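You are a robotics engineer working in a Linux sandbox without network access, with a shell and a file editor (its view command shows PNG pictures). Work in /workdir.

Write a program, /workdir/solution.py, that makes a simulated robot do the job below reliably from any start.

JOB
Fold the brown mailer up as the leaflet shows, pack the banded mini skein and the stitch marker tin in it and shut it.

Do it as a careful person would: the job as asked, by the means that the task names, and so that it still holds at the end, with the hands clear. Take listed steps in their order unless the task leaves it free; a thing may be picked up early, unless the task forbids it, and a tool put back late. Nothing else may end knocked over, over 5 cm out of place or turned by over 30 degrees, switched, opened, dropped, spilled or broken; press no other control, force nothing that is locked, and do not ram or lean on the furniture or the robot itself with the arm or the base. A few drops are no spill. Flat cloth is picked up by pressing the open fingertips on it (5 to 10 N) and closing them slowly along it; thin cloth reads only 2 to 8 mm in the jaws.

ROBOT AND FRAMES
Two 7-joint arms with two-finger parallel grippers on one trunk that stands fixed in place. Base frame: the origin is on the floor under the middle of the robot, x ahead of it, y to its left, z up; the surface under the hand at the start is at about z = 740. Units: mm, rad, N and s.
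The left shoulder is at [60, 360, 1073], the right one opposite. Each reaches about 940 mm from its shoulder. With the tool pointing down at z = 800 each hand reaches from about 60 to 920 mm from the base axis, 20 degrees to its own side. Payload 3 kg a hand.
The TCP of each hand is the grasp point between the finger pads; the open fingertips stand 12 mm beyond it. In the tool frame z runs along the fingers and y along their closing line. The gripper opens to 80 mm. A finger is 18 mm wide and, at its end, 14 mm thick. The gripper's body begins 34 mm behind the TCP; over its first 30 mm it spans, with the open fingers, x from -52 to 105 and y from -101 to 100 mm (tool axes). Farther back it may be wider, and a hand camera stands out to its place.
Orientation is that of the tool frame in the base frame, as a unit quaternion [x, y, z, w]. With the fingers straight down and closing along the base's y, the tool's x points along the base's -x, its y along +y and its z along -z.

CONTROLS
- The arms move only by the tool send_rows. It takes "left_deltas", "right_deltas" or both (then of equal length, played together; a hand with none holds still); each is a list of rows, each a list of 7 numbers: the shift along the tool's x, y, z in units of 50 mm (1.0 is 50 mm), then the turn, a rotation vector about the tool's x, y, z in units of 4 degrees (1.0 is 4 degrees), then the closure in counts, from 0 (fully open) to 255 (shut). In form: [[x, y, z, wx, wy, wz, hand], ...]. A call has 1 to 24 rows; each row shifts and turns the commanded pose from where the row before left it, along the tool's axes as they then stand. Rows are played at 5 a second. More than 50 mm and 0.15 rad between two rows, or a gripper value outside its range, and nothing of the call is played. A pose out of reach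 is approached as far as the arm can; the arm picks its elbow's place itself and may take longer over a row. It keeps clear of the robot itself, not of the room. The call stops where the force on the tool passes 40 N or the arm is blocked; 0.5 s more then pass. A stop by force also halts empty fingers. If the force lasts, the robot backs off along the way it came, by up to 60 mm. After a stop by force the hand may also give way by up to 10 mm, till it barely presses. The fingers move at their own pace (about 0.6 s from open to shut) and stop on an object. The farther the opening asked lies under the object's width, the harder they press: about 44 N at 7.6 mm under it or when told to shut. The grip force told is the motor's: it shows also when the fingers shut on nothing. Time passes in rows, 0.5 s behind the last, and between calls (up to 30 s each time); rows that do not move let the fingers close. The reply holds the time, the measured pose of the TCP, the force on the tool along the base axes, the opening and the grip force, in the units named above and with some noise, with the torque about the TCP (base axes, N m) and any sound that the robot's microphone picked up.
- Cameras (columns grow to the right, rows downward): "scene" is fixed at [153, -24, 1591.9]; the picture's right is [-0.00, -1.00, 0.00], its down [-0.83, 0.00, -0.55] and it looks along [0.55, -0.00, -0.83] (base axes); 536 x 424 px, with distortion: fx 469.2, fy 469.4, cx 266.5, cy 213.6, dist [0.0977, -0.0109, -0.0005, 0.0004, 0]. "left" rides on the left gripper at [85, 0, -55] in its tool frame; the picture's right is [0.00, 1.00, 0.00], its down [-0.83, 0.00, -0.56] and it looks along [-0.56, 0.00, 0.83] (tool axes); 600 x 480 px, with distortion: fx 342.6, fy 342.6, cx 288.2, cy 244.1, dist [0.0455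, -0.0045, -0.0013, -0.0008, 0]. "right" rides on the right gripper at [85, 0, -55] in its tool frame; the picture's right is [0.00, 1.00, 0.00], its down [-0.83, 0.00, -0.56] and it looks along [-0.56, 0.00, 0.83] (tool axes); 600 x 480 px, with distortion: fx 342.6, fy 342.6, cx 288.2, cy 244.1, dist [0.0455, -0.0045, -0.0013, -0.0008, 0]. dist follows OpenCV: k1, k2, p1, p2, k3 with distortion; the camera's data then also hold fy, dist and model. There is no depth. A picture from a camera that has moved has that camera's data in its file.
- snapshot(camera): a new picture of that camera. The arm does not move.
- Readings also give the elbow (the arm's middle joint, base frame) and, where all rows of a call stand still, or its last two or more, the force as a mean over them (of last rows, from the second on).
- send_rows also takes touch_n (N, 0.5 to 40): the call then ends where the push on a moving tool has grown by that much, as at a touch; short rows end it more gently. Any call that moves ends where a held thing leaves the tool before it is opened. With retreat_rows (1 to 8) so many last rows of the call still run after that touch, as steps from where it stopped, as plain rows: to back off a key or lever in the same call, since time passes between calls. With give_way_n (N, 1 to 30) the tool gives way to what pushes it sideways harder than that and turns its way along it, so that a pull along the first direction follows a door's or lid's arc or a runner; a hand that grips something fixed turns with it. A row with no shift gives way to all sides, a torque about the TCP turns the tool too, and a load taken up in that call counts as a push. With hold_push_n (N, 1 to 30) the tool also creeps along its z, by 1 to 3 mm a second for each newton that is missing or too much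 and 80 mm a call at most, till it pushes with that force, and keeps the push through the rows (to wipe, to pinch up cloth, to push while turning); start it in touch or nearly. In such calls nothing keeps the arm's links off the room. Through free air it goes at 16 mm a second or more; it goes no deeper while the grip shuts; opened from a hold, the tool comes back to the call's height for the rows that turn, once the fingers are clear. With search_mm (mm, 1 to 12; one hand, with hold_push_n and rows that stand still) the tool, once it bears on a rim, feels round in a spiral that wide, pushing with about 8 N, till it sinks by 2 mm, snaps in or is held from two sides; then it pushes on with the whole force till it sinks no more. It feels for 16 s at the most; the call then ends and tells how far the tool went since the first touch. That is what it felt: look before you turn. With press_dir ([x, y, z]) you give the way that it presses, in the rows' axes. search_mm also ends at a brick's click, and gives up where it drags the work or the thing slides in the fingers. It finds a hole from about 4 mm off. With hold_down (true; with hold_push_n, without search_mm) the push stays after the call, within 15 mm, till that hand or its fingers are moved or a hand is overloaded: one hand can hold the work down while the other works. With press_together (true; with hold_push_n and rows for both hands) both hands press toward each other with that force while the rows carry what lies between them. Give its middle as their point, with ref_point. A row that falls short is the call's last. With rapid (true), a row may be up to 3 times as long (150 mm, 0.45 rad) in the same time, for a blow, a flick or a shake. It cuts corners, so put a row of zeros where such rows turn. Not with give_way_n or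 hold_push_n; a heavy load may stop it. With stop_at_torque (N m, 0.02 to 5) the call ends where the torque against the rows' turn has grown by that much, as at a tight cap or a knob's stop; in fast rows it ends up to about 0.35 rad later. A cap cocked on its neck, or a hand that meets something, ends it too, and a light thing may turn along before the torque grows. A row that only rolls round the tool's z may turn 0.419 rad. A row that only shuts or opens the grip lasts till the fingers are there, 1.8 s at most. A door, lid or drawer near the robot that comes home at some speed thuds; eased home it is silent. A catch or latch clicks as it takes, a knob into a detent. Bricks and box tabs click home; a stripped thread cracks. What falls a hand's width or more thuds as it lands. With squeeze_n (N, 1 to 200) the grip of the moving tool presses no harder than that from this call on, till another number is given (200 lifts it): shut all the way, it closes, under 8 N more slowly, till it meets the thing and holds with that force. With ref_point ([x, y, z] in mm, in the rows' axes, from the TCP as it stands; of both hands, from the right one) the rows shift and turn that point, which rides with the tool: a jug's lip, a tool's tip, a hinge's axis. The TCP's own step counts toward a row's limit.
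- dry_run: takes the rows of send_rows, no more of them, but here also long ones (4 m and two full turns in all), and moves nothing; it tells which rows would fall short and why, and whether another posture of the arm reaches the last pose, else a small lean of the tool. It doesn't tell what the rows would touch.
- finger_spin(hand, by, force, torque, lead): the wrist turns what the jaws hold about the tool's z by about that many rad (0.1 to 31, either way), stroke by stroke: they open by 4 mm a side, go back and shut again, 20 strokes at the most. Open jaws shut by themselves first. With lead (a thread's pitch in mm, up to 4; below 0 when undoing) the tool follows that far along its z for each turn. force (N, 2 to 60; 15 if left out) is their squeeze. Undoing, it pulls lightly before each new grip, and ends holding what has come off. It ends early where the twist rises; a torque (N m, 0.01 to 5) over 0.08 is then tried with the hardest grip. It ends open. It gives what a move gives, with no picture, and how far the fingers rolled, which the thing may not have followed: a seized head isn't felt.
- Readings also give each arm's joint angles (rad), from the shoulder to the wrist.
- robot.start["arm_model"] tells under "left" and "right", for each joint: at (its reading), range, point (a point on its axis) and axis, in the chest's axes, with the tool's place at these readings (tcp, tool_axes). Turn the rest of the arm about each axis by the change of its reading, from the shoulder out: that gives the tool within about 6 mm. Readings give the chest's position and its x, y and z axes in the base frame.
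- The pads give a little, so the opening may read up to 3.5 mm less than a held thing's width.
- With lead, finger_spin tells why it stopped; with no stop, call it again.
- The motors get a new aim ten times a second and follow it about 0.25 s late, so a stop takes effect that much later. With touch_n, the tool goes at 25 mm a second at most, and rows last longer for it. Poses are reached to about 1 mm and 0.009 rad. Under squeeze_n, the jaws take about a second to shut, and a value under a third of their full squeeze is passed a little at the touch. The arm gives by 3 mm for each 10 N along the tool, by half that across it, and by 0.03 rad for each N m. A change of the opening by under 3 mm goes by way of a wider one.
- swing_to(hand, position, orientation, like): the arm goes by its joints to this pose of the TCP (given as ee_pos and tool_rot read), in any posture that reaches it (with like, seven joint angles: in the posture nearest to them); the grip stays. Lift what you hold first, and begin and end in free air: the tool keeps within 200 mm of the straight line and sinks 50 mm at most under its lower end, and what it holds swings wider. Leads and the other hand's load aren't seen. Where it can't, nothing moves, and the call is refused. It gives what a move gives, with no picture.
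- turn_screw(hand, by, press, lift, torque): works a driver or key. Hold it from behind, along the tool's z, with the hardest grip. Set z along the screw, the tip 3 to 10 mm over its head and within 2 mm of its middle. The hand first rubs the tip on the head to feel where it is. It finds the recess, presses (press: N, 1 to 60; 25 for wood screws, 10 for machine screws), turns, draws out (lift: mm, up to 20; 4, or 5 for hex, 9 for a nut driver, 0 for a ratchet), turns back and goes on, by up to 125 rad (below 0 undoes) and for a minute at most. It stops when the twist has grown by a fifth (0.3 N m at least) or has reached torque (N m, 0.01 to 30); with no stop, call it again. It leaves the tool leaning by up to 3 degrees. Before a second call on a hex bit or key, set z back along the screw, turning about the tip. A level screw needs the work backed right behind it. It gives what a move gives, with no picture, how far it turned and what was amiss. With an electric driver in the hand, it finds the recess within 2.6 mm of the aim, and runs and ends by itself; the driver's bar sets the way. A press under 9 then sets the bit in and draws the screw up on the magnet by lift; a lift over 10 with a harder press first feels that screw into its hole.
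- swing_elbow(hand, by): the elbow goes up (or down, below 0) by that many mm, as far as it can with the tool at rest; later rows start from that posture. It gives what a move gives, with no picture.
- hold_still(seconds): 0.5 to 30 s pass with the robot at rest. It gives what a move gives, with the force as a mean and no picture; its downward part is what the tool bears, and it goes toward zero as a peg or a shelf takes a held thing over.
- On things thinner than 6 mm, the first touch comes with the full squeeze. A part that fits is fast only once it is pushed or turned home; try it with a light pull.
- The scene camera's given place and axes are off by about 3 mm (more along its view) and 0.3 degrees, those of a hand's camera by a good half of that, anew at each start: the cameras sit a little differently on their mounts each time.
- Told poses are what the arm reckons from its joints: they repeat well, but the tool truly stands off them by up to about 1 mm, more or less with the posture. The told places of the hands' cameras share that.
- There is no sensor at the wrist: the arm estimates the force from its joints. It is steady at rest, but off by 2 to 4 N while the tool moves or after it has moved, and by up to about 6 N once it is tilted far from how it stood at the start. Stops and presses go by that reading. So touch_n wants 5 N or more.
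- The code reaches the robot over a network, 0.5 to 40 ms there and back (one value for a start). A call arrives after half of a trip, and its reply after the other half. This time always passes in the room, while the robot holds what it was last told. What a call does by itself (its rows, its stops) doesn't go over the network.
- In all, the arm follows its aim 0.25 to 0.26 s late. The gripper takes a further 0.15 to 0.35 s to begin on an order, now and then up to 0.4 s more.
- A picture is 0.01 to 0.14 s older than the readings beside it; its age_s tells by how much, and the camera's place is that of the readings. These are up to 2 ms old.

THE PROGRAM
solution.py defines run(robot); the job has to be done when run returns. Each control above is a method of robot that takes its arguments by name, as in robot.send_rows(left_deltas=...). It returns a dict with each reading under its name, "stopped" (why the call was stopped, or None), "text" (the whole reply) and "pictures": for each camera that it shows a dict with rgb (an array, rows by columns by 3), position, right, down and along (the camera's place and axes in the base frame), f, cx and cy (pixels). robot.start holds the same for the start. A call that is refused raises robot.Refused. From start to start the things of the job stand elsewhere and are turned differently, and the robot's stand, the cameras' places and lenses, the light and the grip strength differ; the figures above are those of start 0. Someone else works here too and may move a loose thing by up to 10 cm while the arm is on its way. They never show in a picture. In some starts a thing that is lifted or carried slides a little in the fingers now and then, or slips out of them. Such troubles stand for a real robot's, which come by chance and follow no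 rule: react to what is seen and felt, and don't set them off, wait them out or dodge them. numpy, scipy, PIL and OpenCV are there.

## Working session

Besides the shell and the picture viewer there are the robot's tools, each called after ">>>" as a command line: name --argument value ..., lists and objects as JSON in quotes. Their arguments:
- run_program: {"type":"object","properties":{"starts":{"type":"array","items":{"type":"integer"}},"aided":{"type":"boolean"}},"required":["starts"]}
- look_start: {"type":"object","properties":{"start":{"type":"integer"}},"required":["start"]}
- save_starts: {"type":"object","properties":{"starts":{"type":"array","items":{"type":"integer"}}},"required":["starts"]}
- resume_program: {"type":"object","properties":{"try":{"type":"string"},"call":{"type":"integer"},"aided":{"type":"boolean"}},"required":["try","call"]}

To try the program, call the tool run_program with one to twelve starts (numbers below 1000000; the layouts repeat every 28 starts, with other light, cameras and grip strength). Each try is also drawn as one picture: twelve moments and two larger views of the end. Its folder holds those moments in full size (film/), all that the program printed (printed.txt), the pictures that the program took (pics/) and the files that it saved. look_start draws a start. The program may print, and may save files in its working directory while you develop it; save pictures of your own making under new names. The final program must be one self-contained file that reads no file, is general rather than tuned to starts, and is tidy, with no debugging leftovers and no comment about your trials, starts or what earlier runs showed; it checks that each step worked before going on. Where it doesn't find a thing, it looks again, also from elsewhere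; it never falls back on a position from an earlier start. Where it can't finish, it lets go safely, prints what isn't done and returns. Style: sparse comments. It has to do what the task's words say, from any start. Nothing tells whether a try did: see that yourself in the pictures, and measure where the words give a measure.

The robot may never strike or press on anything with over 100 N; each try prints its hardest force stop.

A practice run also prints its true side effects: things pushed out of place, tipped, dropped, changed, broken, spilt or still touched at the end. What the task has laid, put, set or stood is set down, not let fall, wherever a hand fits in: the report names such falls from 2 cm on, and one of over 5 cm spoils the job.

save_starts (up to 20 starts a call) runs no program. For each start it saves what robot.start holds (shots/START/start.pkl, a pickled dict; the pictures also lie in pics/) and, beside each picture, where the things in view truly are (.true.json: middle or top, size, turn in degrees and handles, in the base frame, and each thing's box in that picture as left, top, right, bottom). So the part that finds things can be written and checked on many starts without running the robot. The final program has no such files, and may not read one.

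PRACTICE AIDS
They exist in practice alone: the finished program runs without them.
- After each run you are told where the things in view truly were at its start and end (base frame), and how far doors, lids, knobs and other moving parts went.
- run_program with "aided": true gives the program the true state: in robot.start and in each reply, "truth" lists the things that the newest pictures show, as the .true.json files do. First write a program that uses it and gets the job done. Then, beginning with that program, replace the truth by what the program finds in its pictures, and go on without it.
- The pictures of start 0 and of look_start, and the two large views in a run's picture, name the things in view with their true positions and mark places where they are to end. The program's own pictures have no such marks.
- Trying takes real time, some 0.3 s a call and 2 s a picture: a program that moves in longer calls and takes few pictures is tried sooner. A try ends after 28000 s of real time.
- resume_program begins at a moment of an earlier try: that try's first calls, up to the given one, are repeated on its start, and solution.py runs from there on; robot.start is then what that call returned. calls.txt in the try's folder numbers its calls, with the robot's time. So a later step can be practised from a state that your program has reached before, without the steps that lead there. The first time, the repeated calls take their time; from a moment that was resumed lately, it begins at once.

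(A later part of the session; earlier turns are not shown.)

```bash
cd /workdir/dev; cat fold.py lid.py
```

```text
FRONT, BACK, LID, TUCK = -54., 54., 121., 225.5
LIFTED = 10
PIVOT = A([0, 41, 0.])
BLOCK_SIDE, CAMERA_SIDE = (-9, 0, TIP), (9, 0, TIP)


def tilted(deg):
    return rot('y', deg) @ down(270)


class Folder:
    def __init__(self, arms):
        self.a = arms

    def press(self, h, M, xy, R, force=18):
        a = self.a
        z = 3 + 9 * abs(R[2, 0])
        a.move(h, M.at([*xy, z + 12], R, 80), M.at([*xy, z + 4], R))
        if not a.move(h, M.at([*xy, z - 5], R), step=.8, touch_n=6):
            raise Trouble('no touch')
        p, R = a.aim[h]
        a.move(h, *[(p, R, None)] * 4, hold_push_n=force, hold_down=True, press_dir=list(map(float, -R[2])))
        a.sync(h)

    def let_go(self, h, by=(0, 0, 25)):
        self.a.shift(h, A(by, float))
        self.a.sync(h)

    def buckle(self, M, ends, raised, top=50, bite=2.2):
        """Lifts two opposite flaps off the table by their edges; ends maps a hand to (hinge, outward, length, R, face)."""
        a, floor = self.a, dict.fromkeys(HANDS, 6)

        def at(h, dr, angle=0, z=None):
            hinge, out, length, R, face = ends[h]
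            r = length + dr
            return M.at([*(A(hinge) + A(out) * r * cos(angle)), r * sin(angle) + (floor[h] if z is None else z)], R, 0, face)
        flat = [h for h in HANDS if raised[h] < LIFTED]
        a.play({h: [at(h, 9, 0, 60), at(h, 9, 0, 12), at(h, 9, 0, 4)] for h in HANDS})
        for h in flat:
            touched = a.move(h, at(h, 9, 0, -4), step=.6, touch_n=6)
            floor[h] = M.local(a.point(h, ends[h][4]))[2] + .2 if touched else .3
        for h in flat:
            stop = {k: -ends[k][2] * (1 - cos(1.15 * raised[k])) - bite for k in HANDS}
            a.play({k: [at(k, d) for d in (9, 6, 4, *np.linspace(2.5, stop[k], 9))] for k in HANDS})
            arc = top * A([.03, .08, .15, .23, .31, .4, .5, .6, .7, .8, .9, 1, 1, 1])
            a.move(h, *[at(h, -bite, t) for t in arc], at(h, 6, top), at(h, 12, 25), at(h, 9, 0, 6))
            floor[h], raised = 6, {**raised, h: 20}
        a.play({h: [at(h, 9), at(h, 12, 0, 45)] for h in HANDS})

    def start_walls(self, M, front, tuck):
        ends = {'left': ((-26, FRONT), (0, -1), 67.5, down(270), BLOCK_SIDE),
                'right': ((-26, TUCK), (0, 1), 58.5, down(270), CAMERA_SIDE)}
        self.a.play({'left': [M.at([-150, -140, 120], down(230), 0)], 'right': [M.at([80, 250, 120], down(300), 0)]})
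        self.buckle(M, ends, {'left': front, 'right': tuck})

    def pinch(self, h, squeeze=200):
        if not 1.2 < self.a.jaws(h, 0, squeeze_n=squeeze) < 5:
            raise Trouble('the card is not between the fingers')

    def scoop(self, h, at, angles, gap):
        """Stands a lifted flap up with one finger, brings the other up to it and grips it."""
        self.a.move(h, *[at(t, gap) for t in angles], step=8)
        self.a.move(h, *[at(angles[-1], g) for g in range(gap - 6, 13, -6)])
        self.pinch(h, 15)

    def on_wall(self, h, M, angle, r=None):
        """The pose in which the left hand bears on the front wall, or the right on the back wall, at that angle."""
        out, r = SIDE[h], r or np.interp(angle, [60, 160], [61, 50])
        R = down(90 * out, np.interp(angle, [12, 45, 140, 160], [27, 42, 42, 23]))
        return M.at([-26, out * (54 + r * cos(angle) + 1.5 * sin(angle)), r * sin(angle) + 1.5 - 1.5 * cos(angle)], R, 0, BLOCK_SIDE)

    def fold_front(self, M):
        a = self.a
        R = down(90, 28)
        a.play({'right': [M.at([0, 200, 110], down(0), 80), M.at([22, 16, 60], R)],
                'left': [M.at([-26, -145, 40], down(270, 20)), self.on_wall('left', M, 7, 76)]})
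        self.press('right', M, (22, 16), R, 14)
        a.move('left', self.on_wall('left', M, 9, 64), self.on_wall('left', M, 15, 60), step=4)
        a.move('left', *[self.on_wall('left', M, t) for t in range(25, 136, 10)])
        a.move('left', *[self.on_wall('left', M, t) for t in range(138, 157, 2)])
        self.let_go('right')

    def prop_front(self, M):
        self.a.move('left', M.at([-26, -145, 60], down(270, 20), 0), *[self.on_wall('left', M, t) for t in range(45, 96, 10)])

    def pull_back(self, M):
        a, x = self.a, -10
        G = down(0)
        a.move('right', M.at([x, 150, 60], down(90, 10), 70), M.at([x, 255, 70], G), M.at([x, 255, 6], G))
        self.scoop('right', lambda t, gap: M.at([x, TUCK + 61 * cos(t) - gap / 2, 60 * sin(t) - 15], G, gap), (21, 27, 33, 40, 50, 60, 72, 82), 70)
        path = []
        for back in range(0, 91, 5):
            lid = back + min(15, 8 + back)
            path.append(M.at([x, BACK + 67 * cos(back) + 104.5 * cos(lid), 45 + 67 * sin(back) + 104.5 * sin(lid)], G))
        a.move('right', *path[:8])
        a.move('right', *path[8:])
        a.wait(2)
        a.move('right', *path[:10:-1])
        a.jaws('right', 50)
        a.shift('right', UP * 40)

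    def fold_back(self, M, front):
        a, x = self.a, -26

        def both(*pairs, **opts):
            a.play({h: [self.on_wall(h, M, t[i]) for t in pairs] for i, h in enumerate(HANDS)}, **opts)
        a.move('right', M.at([x, 230, 250], down(45), 0), M.at([x, 295, 190], down(90)), M.at([x, 295, 30], down(90)), M.at([x, 195, 25], down(90, 15)), M.at([x, 150, 25], down(90, 30)))
        a.move('right', *[self.on_wall('right', M, t) for t in (40, 50, 60, 70, 80, 90)], step=15)
        both((front, 95), (min(front, 135), 115), (125, 125), (118, 134))
        both(*[(118, t) for t in range(136, 161, 2)], touch_n=25)
        a.wait(6)
        both((115, 145), (112, 125), (105, 110), (95, 95), (80, 80), (65, 60), (55, 45))
        a.play({'left': [M.at([x, -115, 60], down(270, 30)), M.at([-80, -130, 110], down(240, 10))],
                'right': [M.at([x, 170, 35], down(90, 35)), M.at([200, 180, 70], down(60))]})

    def start_sides(self, M, raised):
        a = self.a
        a.play({h: [M.of(h).at([250, -20, 100], down(0), 0)] for h in HANDS})
        self.buckle(M, {h: ((SIDE[h] * 167.1, 0), (SIDE[h], 0), 64.5, down(90 - 90 * SIDE[h]), BLOCK_SIDE) for h in HANDS}, raised)

    def hold_front(self, h, M, goal, x=30):
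        """Grips the front wall and draws the mailer by it to the goal."""
        a, M = self.a, M.of(h)
        R = down(0, 22)
        a.move(h, M.at([x + 30, -110, 110], R, 36), M.at([x + 20, -62, 90], R), M.at([x, -60, 44], R), M.at([x, -54, 38], R))
        self.pinch(h)
        a.move(h, goal.of(h).at([x, -54, 38], R), step=12)

    def drop_front(self, h, M):
        a, M = self.a, M.of(h)
        a.jaws(h, 30)
        a.move(h, M.at([50, -58, 100], down(0, 22)), M.at([200, -90, 120], down(0)))

    def fold_ears(self, h, M):
        a, M = self.a, M.of(h)
        R = down(180, -55)
        way = [M.at([240, -80, 130], down(0), 56), M.at([240, -80, 130], down(270)), M.at([220, -20, 100], down(180, -20)), M.at([160, 20, 45], R)]
        a.move(h, *way, M.at([155, 46, 22], R))
        a.move(h, *[M.at([x, y, 18], R) for x, y in ((124, 46), (124, 14), (120, -6), (114, -20))], step=12)
        a.move(h, M.at([124, 0, 18], R), M.at([155, 0, 22], R), M.at([158, -100, 22], R, 0))
        a.move(h, *[M.at([x, -y, 18], R) for x, y in ((124, 100), (124, 55), (120, 35), (114, 22))], step=12)
        a.move(h, M.at([150, -20, 22], R))
        a.move(h, M.at([150, 0, 22], R, 80))
        a.move(h, M.at([118, 0, 18], R), step=12)
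        a.jaws(h, 30)
        a.move(h, M.at([72, 0, 18], R), step=8)
        a.jaws(h, 58)
        a.wait(5)
        a.jaws(h, 30)
        a.move(h, M.at([140, 0, 22], R), step=20)
        a.move(h, *way[::-1])

    def raise_side(self, h, M):
        a, M = self.a, M.of(h)
        G, outer = tilted(15), (0, -25, TIP)
        a.move(h, M.at([250, -20, 90], down(0), 50), M.at([245, -6, 70], G, 50, outer), M.at([245, -6, 5], G, 50, outer))
        self.scoop(h, lambda t, gap: M.at([167 + 63 * cos(t), -6, 63 * sin(t) - 13], G, gap, (0, -gap / 2, TIP)), (17, 24, 32, 40, 50, 60, 72), 50)
        path = []
        for wall in range(0, 91, 6):
            flap = np.interp(wall, [0, 90], [75, 88])
            top = (wall + flap) / 2
            path.append(M.at([93.3 + 67 * cos(wall) + 6.8 * cos(top) + 46 * cos(flap), -6,
                              2 + 67 * sin(wall) + 6.8 * sin(top) + 46 * sin(flap)], tilted(90 - flap)))
        a.move(h, *path[:8])
        a.move(h, *path[8:])
        a.wait(2)
        a.move(h, *path[:9:-1])
        a.jaws(h, 50, squeeze_n=200)
        a.shift(h, UP * 35)

    def roll_side(self, h, M, prop):
        a, M = self.a, M.of(h)

        def inner(x, z, tilt, gap):
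            return M.at([x, -6, z], tilted(tilt), gap, (0, gap / 2, TIP))

        def outer(x, z, tilt, gap):
            return M.at([x, -6, z], tilted(tilt), gap, (0, -gap / 2, TIP))
        a.move(h, inner(215, 145, 20, 50), inner(215, 95, 20, 50), inner(185, 95, 20, 50))
        a.move(h, inner(140, 100, 20, 50), inner(108, 91, 20, 50), step=12)
        a.move(h, inner(92, 86, 20, 50), step=6)
        a.move(h, inner(76, 78, 20, 50), step=6)
        a.move(h, outer(96, 56, 20, 50), step=8)
        o, N, R = OTHER[h], M.of(OTHER[h]), down(0, 55)
        a.jaws(o, 30)
        a.leave(o, N.at([70, -58, 100], down(0, 22)), N.at([175, -30, 125], R, 80))
        if prop:
            a.move(o, N.at([175, 110, 125], R), N.at([120, 110, 118], R))
            a.move(o, N.at([120, 23, 118], R), step=4)
        a.move(h, outer(96, 45, 10, 46), outer(96, 32, 0, 42), step=8)
        a.move(h, outer(96, 30, 0, 28), step=3)
        a.clicks = 0
        a.move(h, M.at([90, -6, 29], tilted(0), 0), step=3, squeeze_n=200)
        for squeeze in (3, 2, 4, 1, 3):
            a.jaws(h, 0, squeeze_n=200)
            a.jaws(h, 0, squeeze_n=squeeze)
            a.move(h, *[(*a.aim[h], None)] * 22, hold_push_n=30)
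            a.shift(h, UP * 10, step=3)
            a.sync(h)
            if a.clicks:
                break
        else:
            raise Trouble('the tabs did not click')
        a.jaws(h, 30, squeeze_n=200)
        a.leave(h, M.at([90, -6, 110], tilted(0)))
        a.move(h, M.at([200, -60, 120], down(315)))
        if prop:
            a.move(o, N.at([125, 50, 120], R), N.at([190, 50, 125], R), N.at([250, -20, 100], down(0)))

HINGE = A([0, 54, 68.5])


class Closer(Folder):
    def on_lid(self, h, M, lid, p, R, gap=None, ref=(0, 0, TIP)):
        """p and R are given as if the lid stood upright on its hinge."""
        return M.of(h).at(HINGE + rot('x', lid) @ A(p, float), rot('x', lid) @ R, gap, ref)

    def on_tuck(self, h, M, lid, tuck, off=0, gap=None):
        x, lean = (56, -65) if h == 'left' else (59, -80)
        p = A([x + off, 0, 104.5]) + rot('x', tuck) @ [0, 0, 30]
        return self.on_lid(h, M, lid, p, rot('x', tuck) @ down(180, lean), gap)

    def way_to_tuck(self, h, M):
        M = M.of(h)
        return [M.at([240, 0, 170], down(0), 44), M.at([230, 0, 200], down(270)), M.at([210, 50, 200], down(180, -20))]

    def take_tuck(self, h, M, lid, tuck):
        self.a.move(h, *self.way_to_tuck(h, M), *[self.on_tuck(h, M, lid, tuck, d) for d in (110, 0)])
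        self.pinch(h)

    def drop_tuck(self, h, M, lid, tuck):
        self.a.jaws(h, 30)
        self.a.leave(h, self.on_tuck(h, M, lid, tuck, 110))
        self.a.move(h, *self.way_to_tuck(h, M)[::-1])

    def fold_wing(self, h, M, lid):
        a, R = self.a, down(0, 75)

        def push(wing, r=50):
            p = A([82.2, 0, 66]) + rot('z', -wing) @ [r - 14 * (wing > 90), 1.5, 0]
            return self.on_lid(h, M, lid, p, R, 40, (-9, 20 + 14 * (wing <= 90), TIP))

        def pinch(x, gap):
            return self.on_lid(h, M, lid, [x, 1.5, 66], R, gap, (-9, -gap / 2, TIP))
        a.move(h, push(-10, 100), push(-20))
        a.move(h, *[push(w) for w in range(-10, 111, 6)])
        a.move(h, pinch(56, 40), step=4)
        a.move(h, *[pinch(x, g) for x, g in zip(np.linspace(54, 48, 7), np.linspace(36.6, 16.5, 7)) for _ in 'ab'])
        a.wait(5)
        a.move(h, *[pinch(x, g) for x, g in zip(np.linspace(48, 54, 5), np.linspace(20, 40, 5)) for _ in 'ab'])
        a.move(h, pinch(95, 40), step=8)
        a.leave(h, pinch(190, 40))

    def crease(self, M, lid, tuck):
        a = self.a

        def wing(off, gap):
            return self.on_lid('right', M, lid, [117 + off, 0, 58], down(0, 75), gap)
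        if tuck > 42:
            self.take_tuck('left', M, lid, 56)
        else:
            a.move('right', wing(80, 60), wing(0, 60))
            self.pinch('right')
            self.take_tuck('left', M, lid, tuck)
            a.move('left', *[self.on_tuck('left', M, lid, t) for t in np.linspace(tuck, 102, 16)])
            a.wait(5)
            a.move('left', *[self.on_tuck('left', M, lid, t) for t in np.linspace(96, 56, 6)])
            a.jaws('right', 40)
            a.leave('right', wing(60, 40))
        self.fold_wing('right', M, lid)
        self.drop_tuck('left', M, lid, 56)

    def lower(self, M, lid, wing):
        a = self.a
        self.take_tuck('right', M, lid, 56)
        if wing < 75:
            self.fold_wing('left', M, lid)
        a.move('right', *[self.on_tuck('right', M, t, 56) for t in np.linspace(lid, 55, 20)])
        a.wait(5)
        a.move('right', *[self.on_tuck('right', M, t, 56) for t in np.linspace(50, 34, 5)])
        self.drop_tuck('right', M, 34, 56)

    def tuck_in(self, M):
        a = self.a

        def push(lid, tuck, off=0):
            return M.at(HINGE + rot('x', lid) @ ([-15, 0, 104.5] + rot('x', tuck) @ [0, 1.5 + off, 34]), down(270, 25), 0, BLOCK_SIDE)

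        def cap(lid, off=0):
            rear, along = A([25, 56.5 + off, 58 + off]), rot('x', lid) @ UP
            d = HINGE + rot('x', lid) @ [25, 1.5, 0] - [25, 56.5, 58]
            d += along * (np.sqrt(76 ** 2 - d @ d + (d @ along) ** 2) - d @ along)
            return M.at(rear, rot('x', -np.degrees(np.arctan2(d[2], -d[1]))) @ down(0), 76, (0, -38, TIP))

        def both(*stops):
            a.play({'left': [push(*s) for s in stops], 'right': [cap(s[0] - max(0, 100 - s[1]) / 6) for s in stops]})
        a.play({'right': [M.at([170, 130, 150], down(0), 76), cap(28, 40), cap(28)],
                'left': [M.at([-170, -50, 190], down(225, 15), 0), M.at([-70, -55, 200], down(270, 25)), push(31, 55, 20)]})
        both((31, 55, 8), (32, 55), (36, 57), (40, 60), (44, 64), *[(48, t) for t in range(70, 115, 4)])
        both(*[(t, 114) for t in range(50, 62, 2)], (63, 112), (65, 110), (67, 108))
        a.move('left', push(67, 100, 6), push(60, 90, 30), M.at([-150, -100, 150], down(240, 10)))
        a.move('right', *[cap(t) for t in np.arange(68, 92.1, 1.2)])
        a.wait(10)
        a.move('right', cap(85), cap(70, 10), cap(70, 60))
```

```bash
cd /workdir/dev; cat view.py model.py
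```

```text
class View:
    """One picture, freed of lens distortion and colour cast."""

    def __init__(self, shot, readings, white, card=.14, zoom=1):
        self.eye = A(shot['position'], float)
        lens = A([[shot['f'], 0, shot['cx']], [0, shot.get('fy', shot['f']), shot['cy']], [0, 0, 1]])
        K, raw = np.diag([zoom, zoom, 1.]) @ lens, cv2.GaussianBlur(np.float32(shot['rgb']), (0, 0), .6 / zoom)
        self.P = K @ A([shot['right'], shot['down'], shot['along']], float)
        maps = cv2.initUndistortRectifyMap(lens, A(shot.get('dist', [0] * 5), float), None, K, [int(n * zoom) for n in raw.shape[1::-1]], cv2.CV_32FC1)
        rgb = cv2.remap(raw, *maps, cv2.INTER_LINEAR, borderMode=cv2.BORDER_REPLICATE)
        self.rgb = np.minimum(rgb * np.float32(max(white) / white), 255)
        clear = cv2.remap(np.ones(raw.shape[:2], np.uint8), *maps, cv2.INTER_NEAREST)
        for part in robot_parts(readings):
            part = part[(part - self.eye) @ self.P[2] > 8]
            if len(part) > 2:
                cv2.fillConvexPoly(clear, cv2.convexHull(self.pixel(part).astype(np.int32)), 0)
        self.clear = cv2.erode(clear, np.ones((5, 5), np.uint8), borderValue=0).astype(np.float32)
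        self.tan = tan(self.rgb) * np.float32(.14 / card)
        self.card = (np.clip((self.tan - .095) / .03, -1, 1) * self.clear)[::2, ::2]

    def pixel(self, points):
        q = (points - self.eye) @ self.P.T
        return q[..., :2] / np.maximum(q[..., 2:], 5)

    def sample(self, image, points):
        return sample(image, self.pixel(points))


def sample(image, uv):
    uv = np.clip(uv, -9, 9999).astype(np.float32)
    return cv2.remap(image, uv[..., 0], uv[..., 1], cv2.INTER_LINEAR)


def corners(*spans):
    return A(list(itertools.product(*spans)), float)


def robot_parts(readings):
    """Corner points of convex lumps that cover the fingers, hands and forearms."""
    for h in HANDS:
        p, R = A(readings[h + '_ee_pos']), Rot.from_quat(readings[h + '_tool_rot']).as_matrix()
        w = readings[h + '_width'] / 2
        finger = np.vstack([corners((-10, 10), (w - 1, w + 16), (14,)), corners((-12, 12), (w - 1, w + 28), (-36,))])
        for part in (finger, finger * [1, -1, 1], corners((-22, 22), (-104, 104), (-33, -120)), corners((-54, 0), (-18, 18), (-42, -85)),
                     corners((-50, 50), (-50, 50), (-110, -270))):
            yield p + part @ R.T
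        yield np.vstack([end + corners(*[(-55, 55)] * 3) for end in (A(readings[h + '_elbow']), p - 210 * R[:, 2])])


def tan(rgb):
    """Near 0.2 on the card, near 0 on the table."""
    r, g, b = np.moveaxis(rgb, -1, 0)
    return np.minimum(g - b, 2.5 * (r - g)) / (g + b + 8)


def purple(rgb):
    r, g, b = np.moveaxis(rgb, -1, 0)
    return (np.minimum(r, b) - g) / (np.minimum(r, b) + g + 8)


def teal(rgb):
    r, g, b = np.moveaxis(rgb, -1, 0)
    return (np.minimum(g, b) - r) / (np.minimum(g, b) + r + 8)


def colour_cast(pictures):
    """The commonest tint of the bright, nearly grey pixels."""
    rgb = np.concatenate([cv2.blur(np.asarray(p, np.float32), (5, 5))[::4, ::4].reshape(-1, 3) for p in pictures]) + 1
    rgb = rgb[(rgb.min(1) > .7 * rgb.max(1)) & (rgb.min(1) > 60)]
    rgb = rgb[rgb.max(1) <= max(250, np.percentile(rgb.max(1), 30))]
    tint = rgb[rgb.min(1) >= np.median(rgb.min(1))]
    return np.median(tint / tint[:, 1:2], 0)


def grid(centre, half, step, z):
    """Points of a level square; rows run along x and columns along y."""
    d = np.arange(-half, half + step / 2, step)
    return np.stack(np.broadcast_arrays(centre[0] + d[:, None], centre[1] + d, float(z)), -1)


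def mosaic(views, points):
    """The colour at each point, from the nearest camera that sees it, and whether any does."""
    near = A([(v.sample(v.clear, points) > .99) / np.linalg.norm(points - v.eye, axis=-1) for v in views])
    rgb = A([v.sample(v.rgb, points) for v in views])
    return np.take_along_axis(rgb, near.argmax(0)[None, ..., None], 0)[0], near.max(0) > 0

def blank_panels():
    """name: (parent, a point of the crease, outward direction, outline), all on the flat blank."""
    def whole(half):
        return half + [(-x, y) for x, y in half[::-1]]
    panels = {
        'base': (None, (0, 0), (0, 1), whole([(93.3, -54), (93.3, 54)])),
        'front': ('base', (0, -54), (0, -1), whole([(90, -54), (90, -121.5), (11, -121.5), (7, -114)])),
        'back': ('base', (0, 54), (0, 1), whole([(90, 54), (90, 121)])),
        'lid': ('back', (0, 121), (0, 1), whole([(82.2, 121), (82.2, 225.5)])),
        'tuck': ('lid', (0, 225.5), (0, 1), whole([(77, 225.5), (77, 265), (71, 278), (58, 284)]))}
    ear = [(90, 57), (139, 57), (139, 103.5), (114, 118), (90, 119.5)]
    for h, s in SIDE.items():
        for name, parent, x, outline in (
                ('front ear', 'front', 90, [(x, -y) for x, y in ear]), ('back ear', 'back', 90, ear),
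                ('outer', 'base', 93.3, [(93.3, -56), (160.3, -56), (160.3, 56), (93.3, 56)]),
                ('top', h + ' outer', 160.3, [(160.3, -56), (167.1, -56), (167.1, 56), (160.3, 56)]),
                ('inner', h + ' top', 167.1, [(167.1, -51.5), (232.5, -48.6), (232.5, 48.6), (167.1, 51.5)]),
                ('wing', 'lid', 82.2, [(82.2, 125), (100, 131), (120, 146), (139, 169), (139, 198), (82.2, 218)])):
            panels[h + ' ' + name] = (parent, (s * x, 0), (s, 0), [(s * x, y) for x, y in outline])
    return panels


def rim_points(outline):
    """Points along a panel's outline, each with a second one a millimetre further along."""
    outline = np.c_[outline, np.full(len(outline), 1.5)]
    pairs = []
    for a, b in zip(outline, np.roll(outline, -1, 0)):
        n = int(np.linalg.norm(b - a) / 5) + 1
        pairs += [(p, p + unit(b - a), p + 1.5 * UP) for p in a + np.outer((np.arange(n) + .5) / n, b - a)]
    return outline, A(pairs)


PANELS = blank_panels()
RIMS = {name: rim_points(panel[3]) for name, panel in PANELS.items()}


def pose_of(place):
    return dict(x=place.o[0], y=place.o[1], z=TABLE, yaw=wrap(place.yaw))


class Mailer:
    """Where the mailer lies and how far each crease is folded, fitted to its outline in pictures."""

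    def __init__(self, **state):
        self.state = {**dict.fromkeys(PANELS, 0.), **state}

    def __getitem__(self, key):
        return self.state[key]

    def but(self, changes):
        return Mailer(**{**self.state, **changes})

    def place(self):
        return Place([self['x'], self['y'], self['z']], self['yaw'])

    def frames(self):
        out = {None: (rot('z', self['yaw']), self.place().o)}
        for name, (parent, crease, (ox, oy), _) in PANELS.items():
            (R, t), crease = out[parent], A([*crease, 1.5])
            turn = cv2.Rodrigues(np.radians(self[name]) * A([oy, -ox, 0.]))[0]
            out[name] = R @ turn, t + R @ (crease - turn @ crease)
        return [out[name] for name in PANELS]

    def rims(self):
        return np.concatenate([pairs @ R.T + t for (R, t), (_, pairs) in zip(self.frames(), RIMS.values())])

    def mask(self, pixel, shape):
        image = np.zeros(shape[:2], np.uint8)
        for (R, t), (outline, _) in zip(self.frames(), RIMS.values()):
            for face in (-1.5, 0, 1.5):
                cv2.fillPoly(image, [np.round(16 * pixel((outline + face * UP) @ R.T + t)).astype(np.int32)], 1, shift=4)
        return image

    def overlap(self, views):
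        """Grows with the card that the model covers in the pictures, and falls with all else that it covers."""
        return sum(float((self.mask(lambda p: v.pixel(p) / 2, v.card.shape) * v.card).sum()) for v in views)

    def edges(self, view, reach):
        """The model's outline points in a view, their normals, and where along these the card ends."""
        uv, ahead, face = np.moveaxis(view.pixel(self.rims()), 1, 0)
        normal = (ahead - uv)[:, ::-1] * [1, -1]
        normal /= np.linalg.norm(normal, axis=1, keepdims=True) + 1e-9
        index, normal = np.tile(np.arange(len(uv)), 2), np.vstack([normal, -normal])
        edge = uv[index] + normal * np.abs(((face - uv)[index] * normal).sum(1, keepdims=True))

        def profile(image, steps):
            return sample(image, edge[:, None] + normal[:, None] * A(steps)[:, None])
        inside = profile(self.mask(view.pixel, view.clear.shape).astype(np.float32), [-2, 2, 4, 7])
        keep = (inside[:, 0] > .5) & (inside[:, 1:].max(1) < .3) & (profile(view.clear, [-4, 0, 4]).min(1) > .99)
        index, normal, edge = index[keep], normal[keep], edge[keep]
        if not len(index):
            return index, normal, np.zeros(0)
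        steps = np.arange(-reach - 3, reach + 3.1, .5)
        level = np.minimum(profile(view.tan, steps), .17)
        drop = (level[:, :-12] + level[:, 2:-10] - level[:, 10:-2] - level[:, 12:]) / 2
        drop *= (profile(view.clear, steps[6:-6]) > .99) * (level[:, :-12] > .09)
        best = (np.minimum(drop, .09) + .3 * drop - .04 * np.abs(steps[6:-6]) / reach).argmax(1)
        rows = np.arange(len(best))[:, None]
        level = level[rows, best[:, None] + np.arange(13)]
        share = np.clip((level - level[:, -1:]) / np.maximum(level[:, :1] - level[:, -1:], 1e-3), 0, 1)
        offset = steps[best] + (share.sum(1) - .5) / 2
        return index, normal, np.where(drop[rows[:, 0], best] > .045, offset, np.nan)

    def fit(self, views, doubt, reaches=(16, 10, 6, 4, 3)):
        """doubt tells for each free quantity how far off it may be; the result has the share of its outline that was found."""
        names, spread = list(doubt), A(list(doubt.values()), float)
        guess = value = A([self[k] for k in names], float)
        for reach in reaches:
            now = self.but(dict(zip(names, value)))
            rims = A([m.rims()[:, 0] for m in [now] + [now.but({k: now[k] + .2}) for k in names]])
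            slopes, misses = [], []
            for v in views:
                index, normal, offset = now.edges(v, reach)
                uv = v.pixel(rims[:, index])
                slopes.append(((uv[1:] - uv[0]) * normal).sum(2).T / .2)
                misses.append(offset)
            J, miss = np.vstack(slopes), np.nan_to_num(np.concatenate(misses), nan=1e3)
            weight = .1 / (1 + (2 * miss / reach) ** 2) ** 2
            value = value + np.linalg.solve(J.T * weight @ J + np.diag(spread ** -2), J.T * weight @ miss + (guess - value) / spread ** 2)
        found = self.but(dict(zip(names, value)))
        found.share = np.sum(np.abs(miss) < 3) / max(len(miss), 60)
        found.rms = np.sqrt(np.mean(miss[np.abs(miss) < 3] ** 2))
        return found

    def seek(self, views, doubt):
        """Fits from the nearby state that covers the card in the pictures best."""
        def worth(m):
            return m.overlap(views) - 12 * sum(abs(m[k] - self[k]) / doubt[k] for k in doubt)
        best = self
        for spans in (np.arange(-4, 5), A([-1, -.5, 0, .5, 1])):
            for k in doubt:
                best = max((best.but({k: best[k] + d}) for d in spans * doubt[k]), key=worth)
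        return best.fit(views, doubt, (10, 6, 4, 3))

    def follow(self, views, aim):
        """The state after moves that may have got all the way to the aim, part of it or nowhere."""
        doubt = {'x': 5, 'y': 5, 'yaw': 2, **({'back': 4, 'lid': 3, 'tuck': 3} if self['back'] > 30 else {}), **{k: 8 for k in aim if aim[k] != self[k]}}
        found = []
        for part, spread, bonus in ((1, 1, 120), (0, 1, 40), (.5, 3, 0)):
            guess = self.but({k: self[k] + part * (aim[k] - self[k]) for k in aim})
            fit = guess.seek(views, {k: d * spread for k, d in doubt.items()})
            found.append((fit.overlap(views) + bonus, fit))
        self.scores = [(int(s - found[0][0]), int(100 * f.share)) for s, f in found]
        return max(found, key=lambda f: f[0])[1]
```

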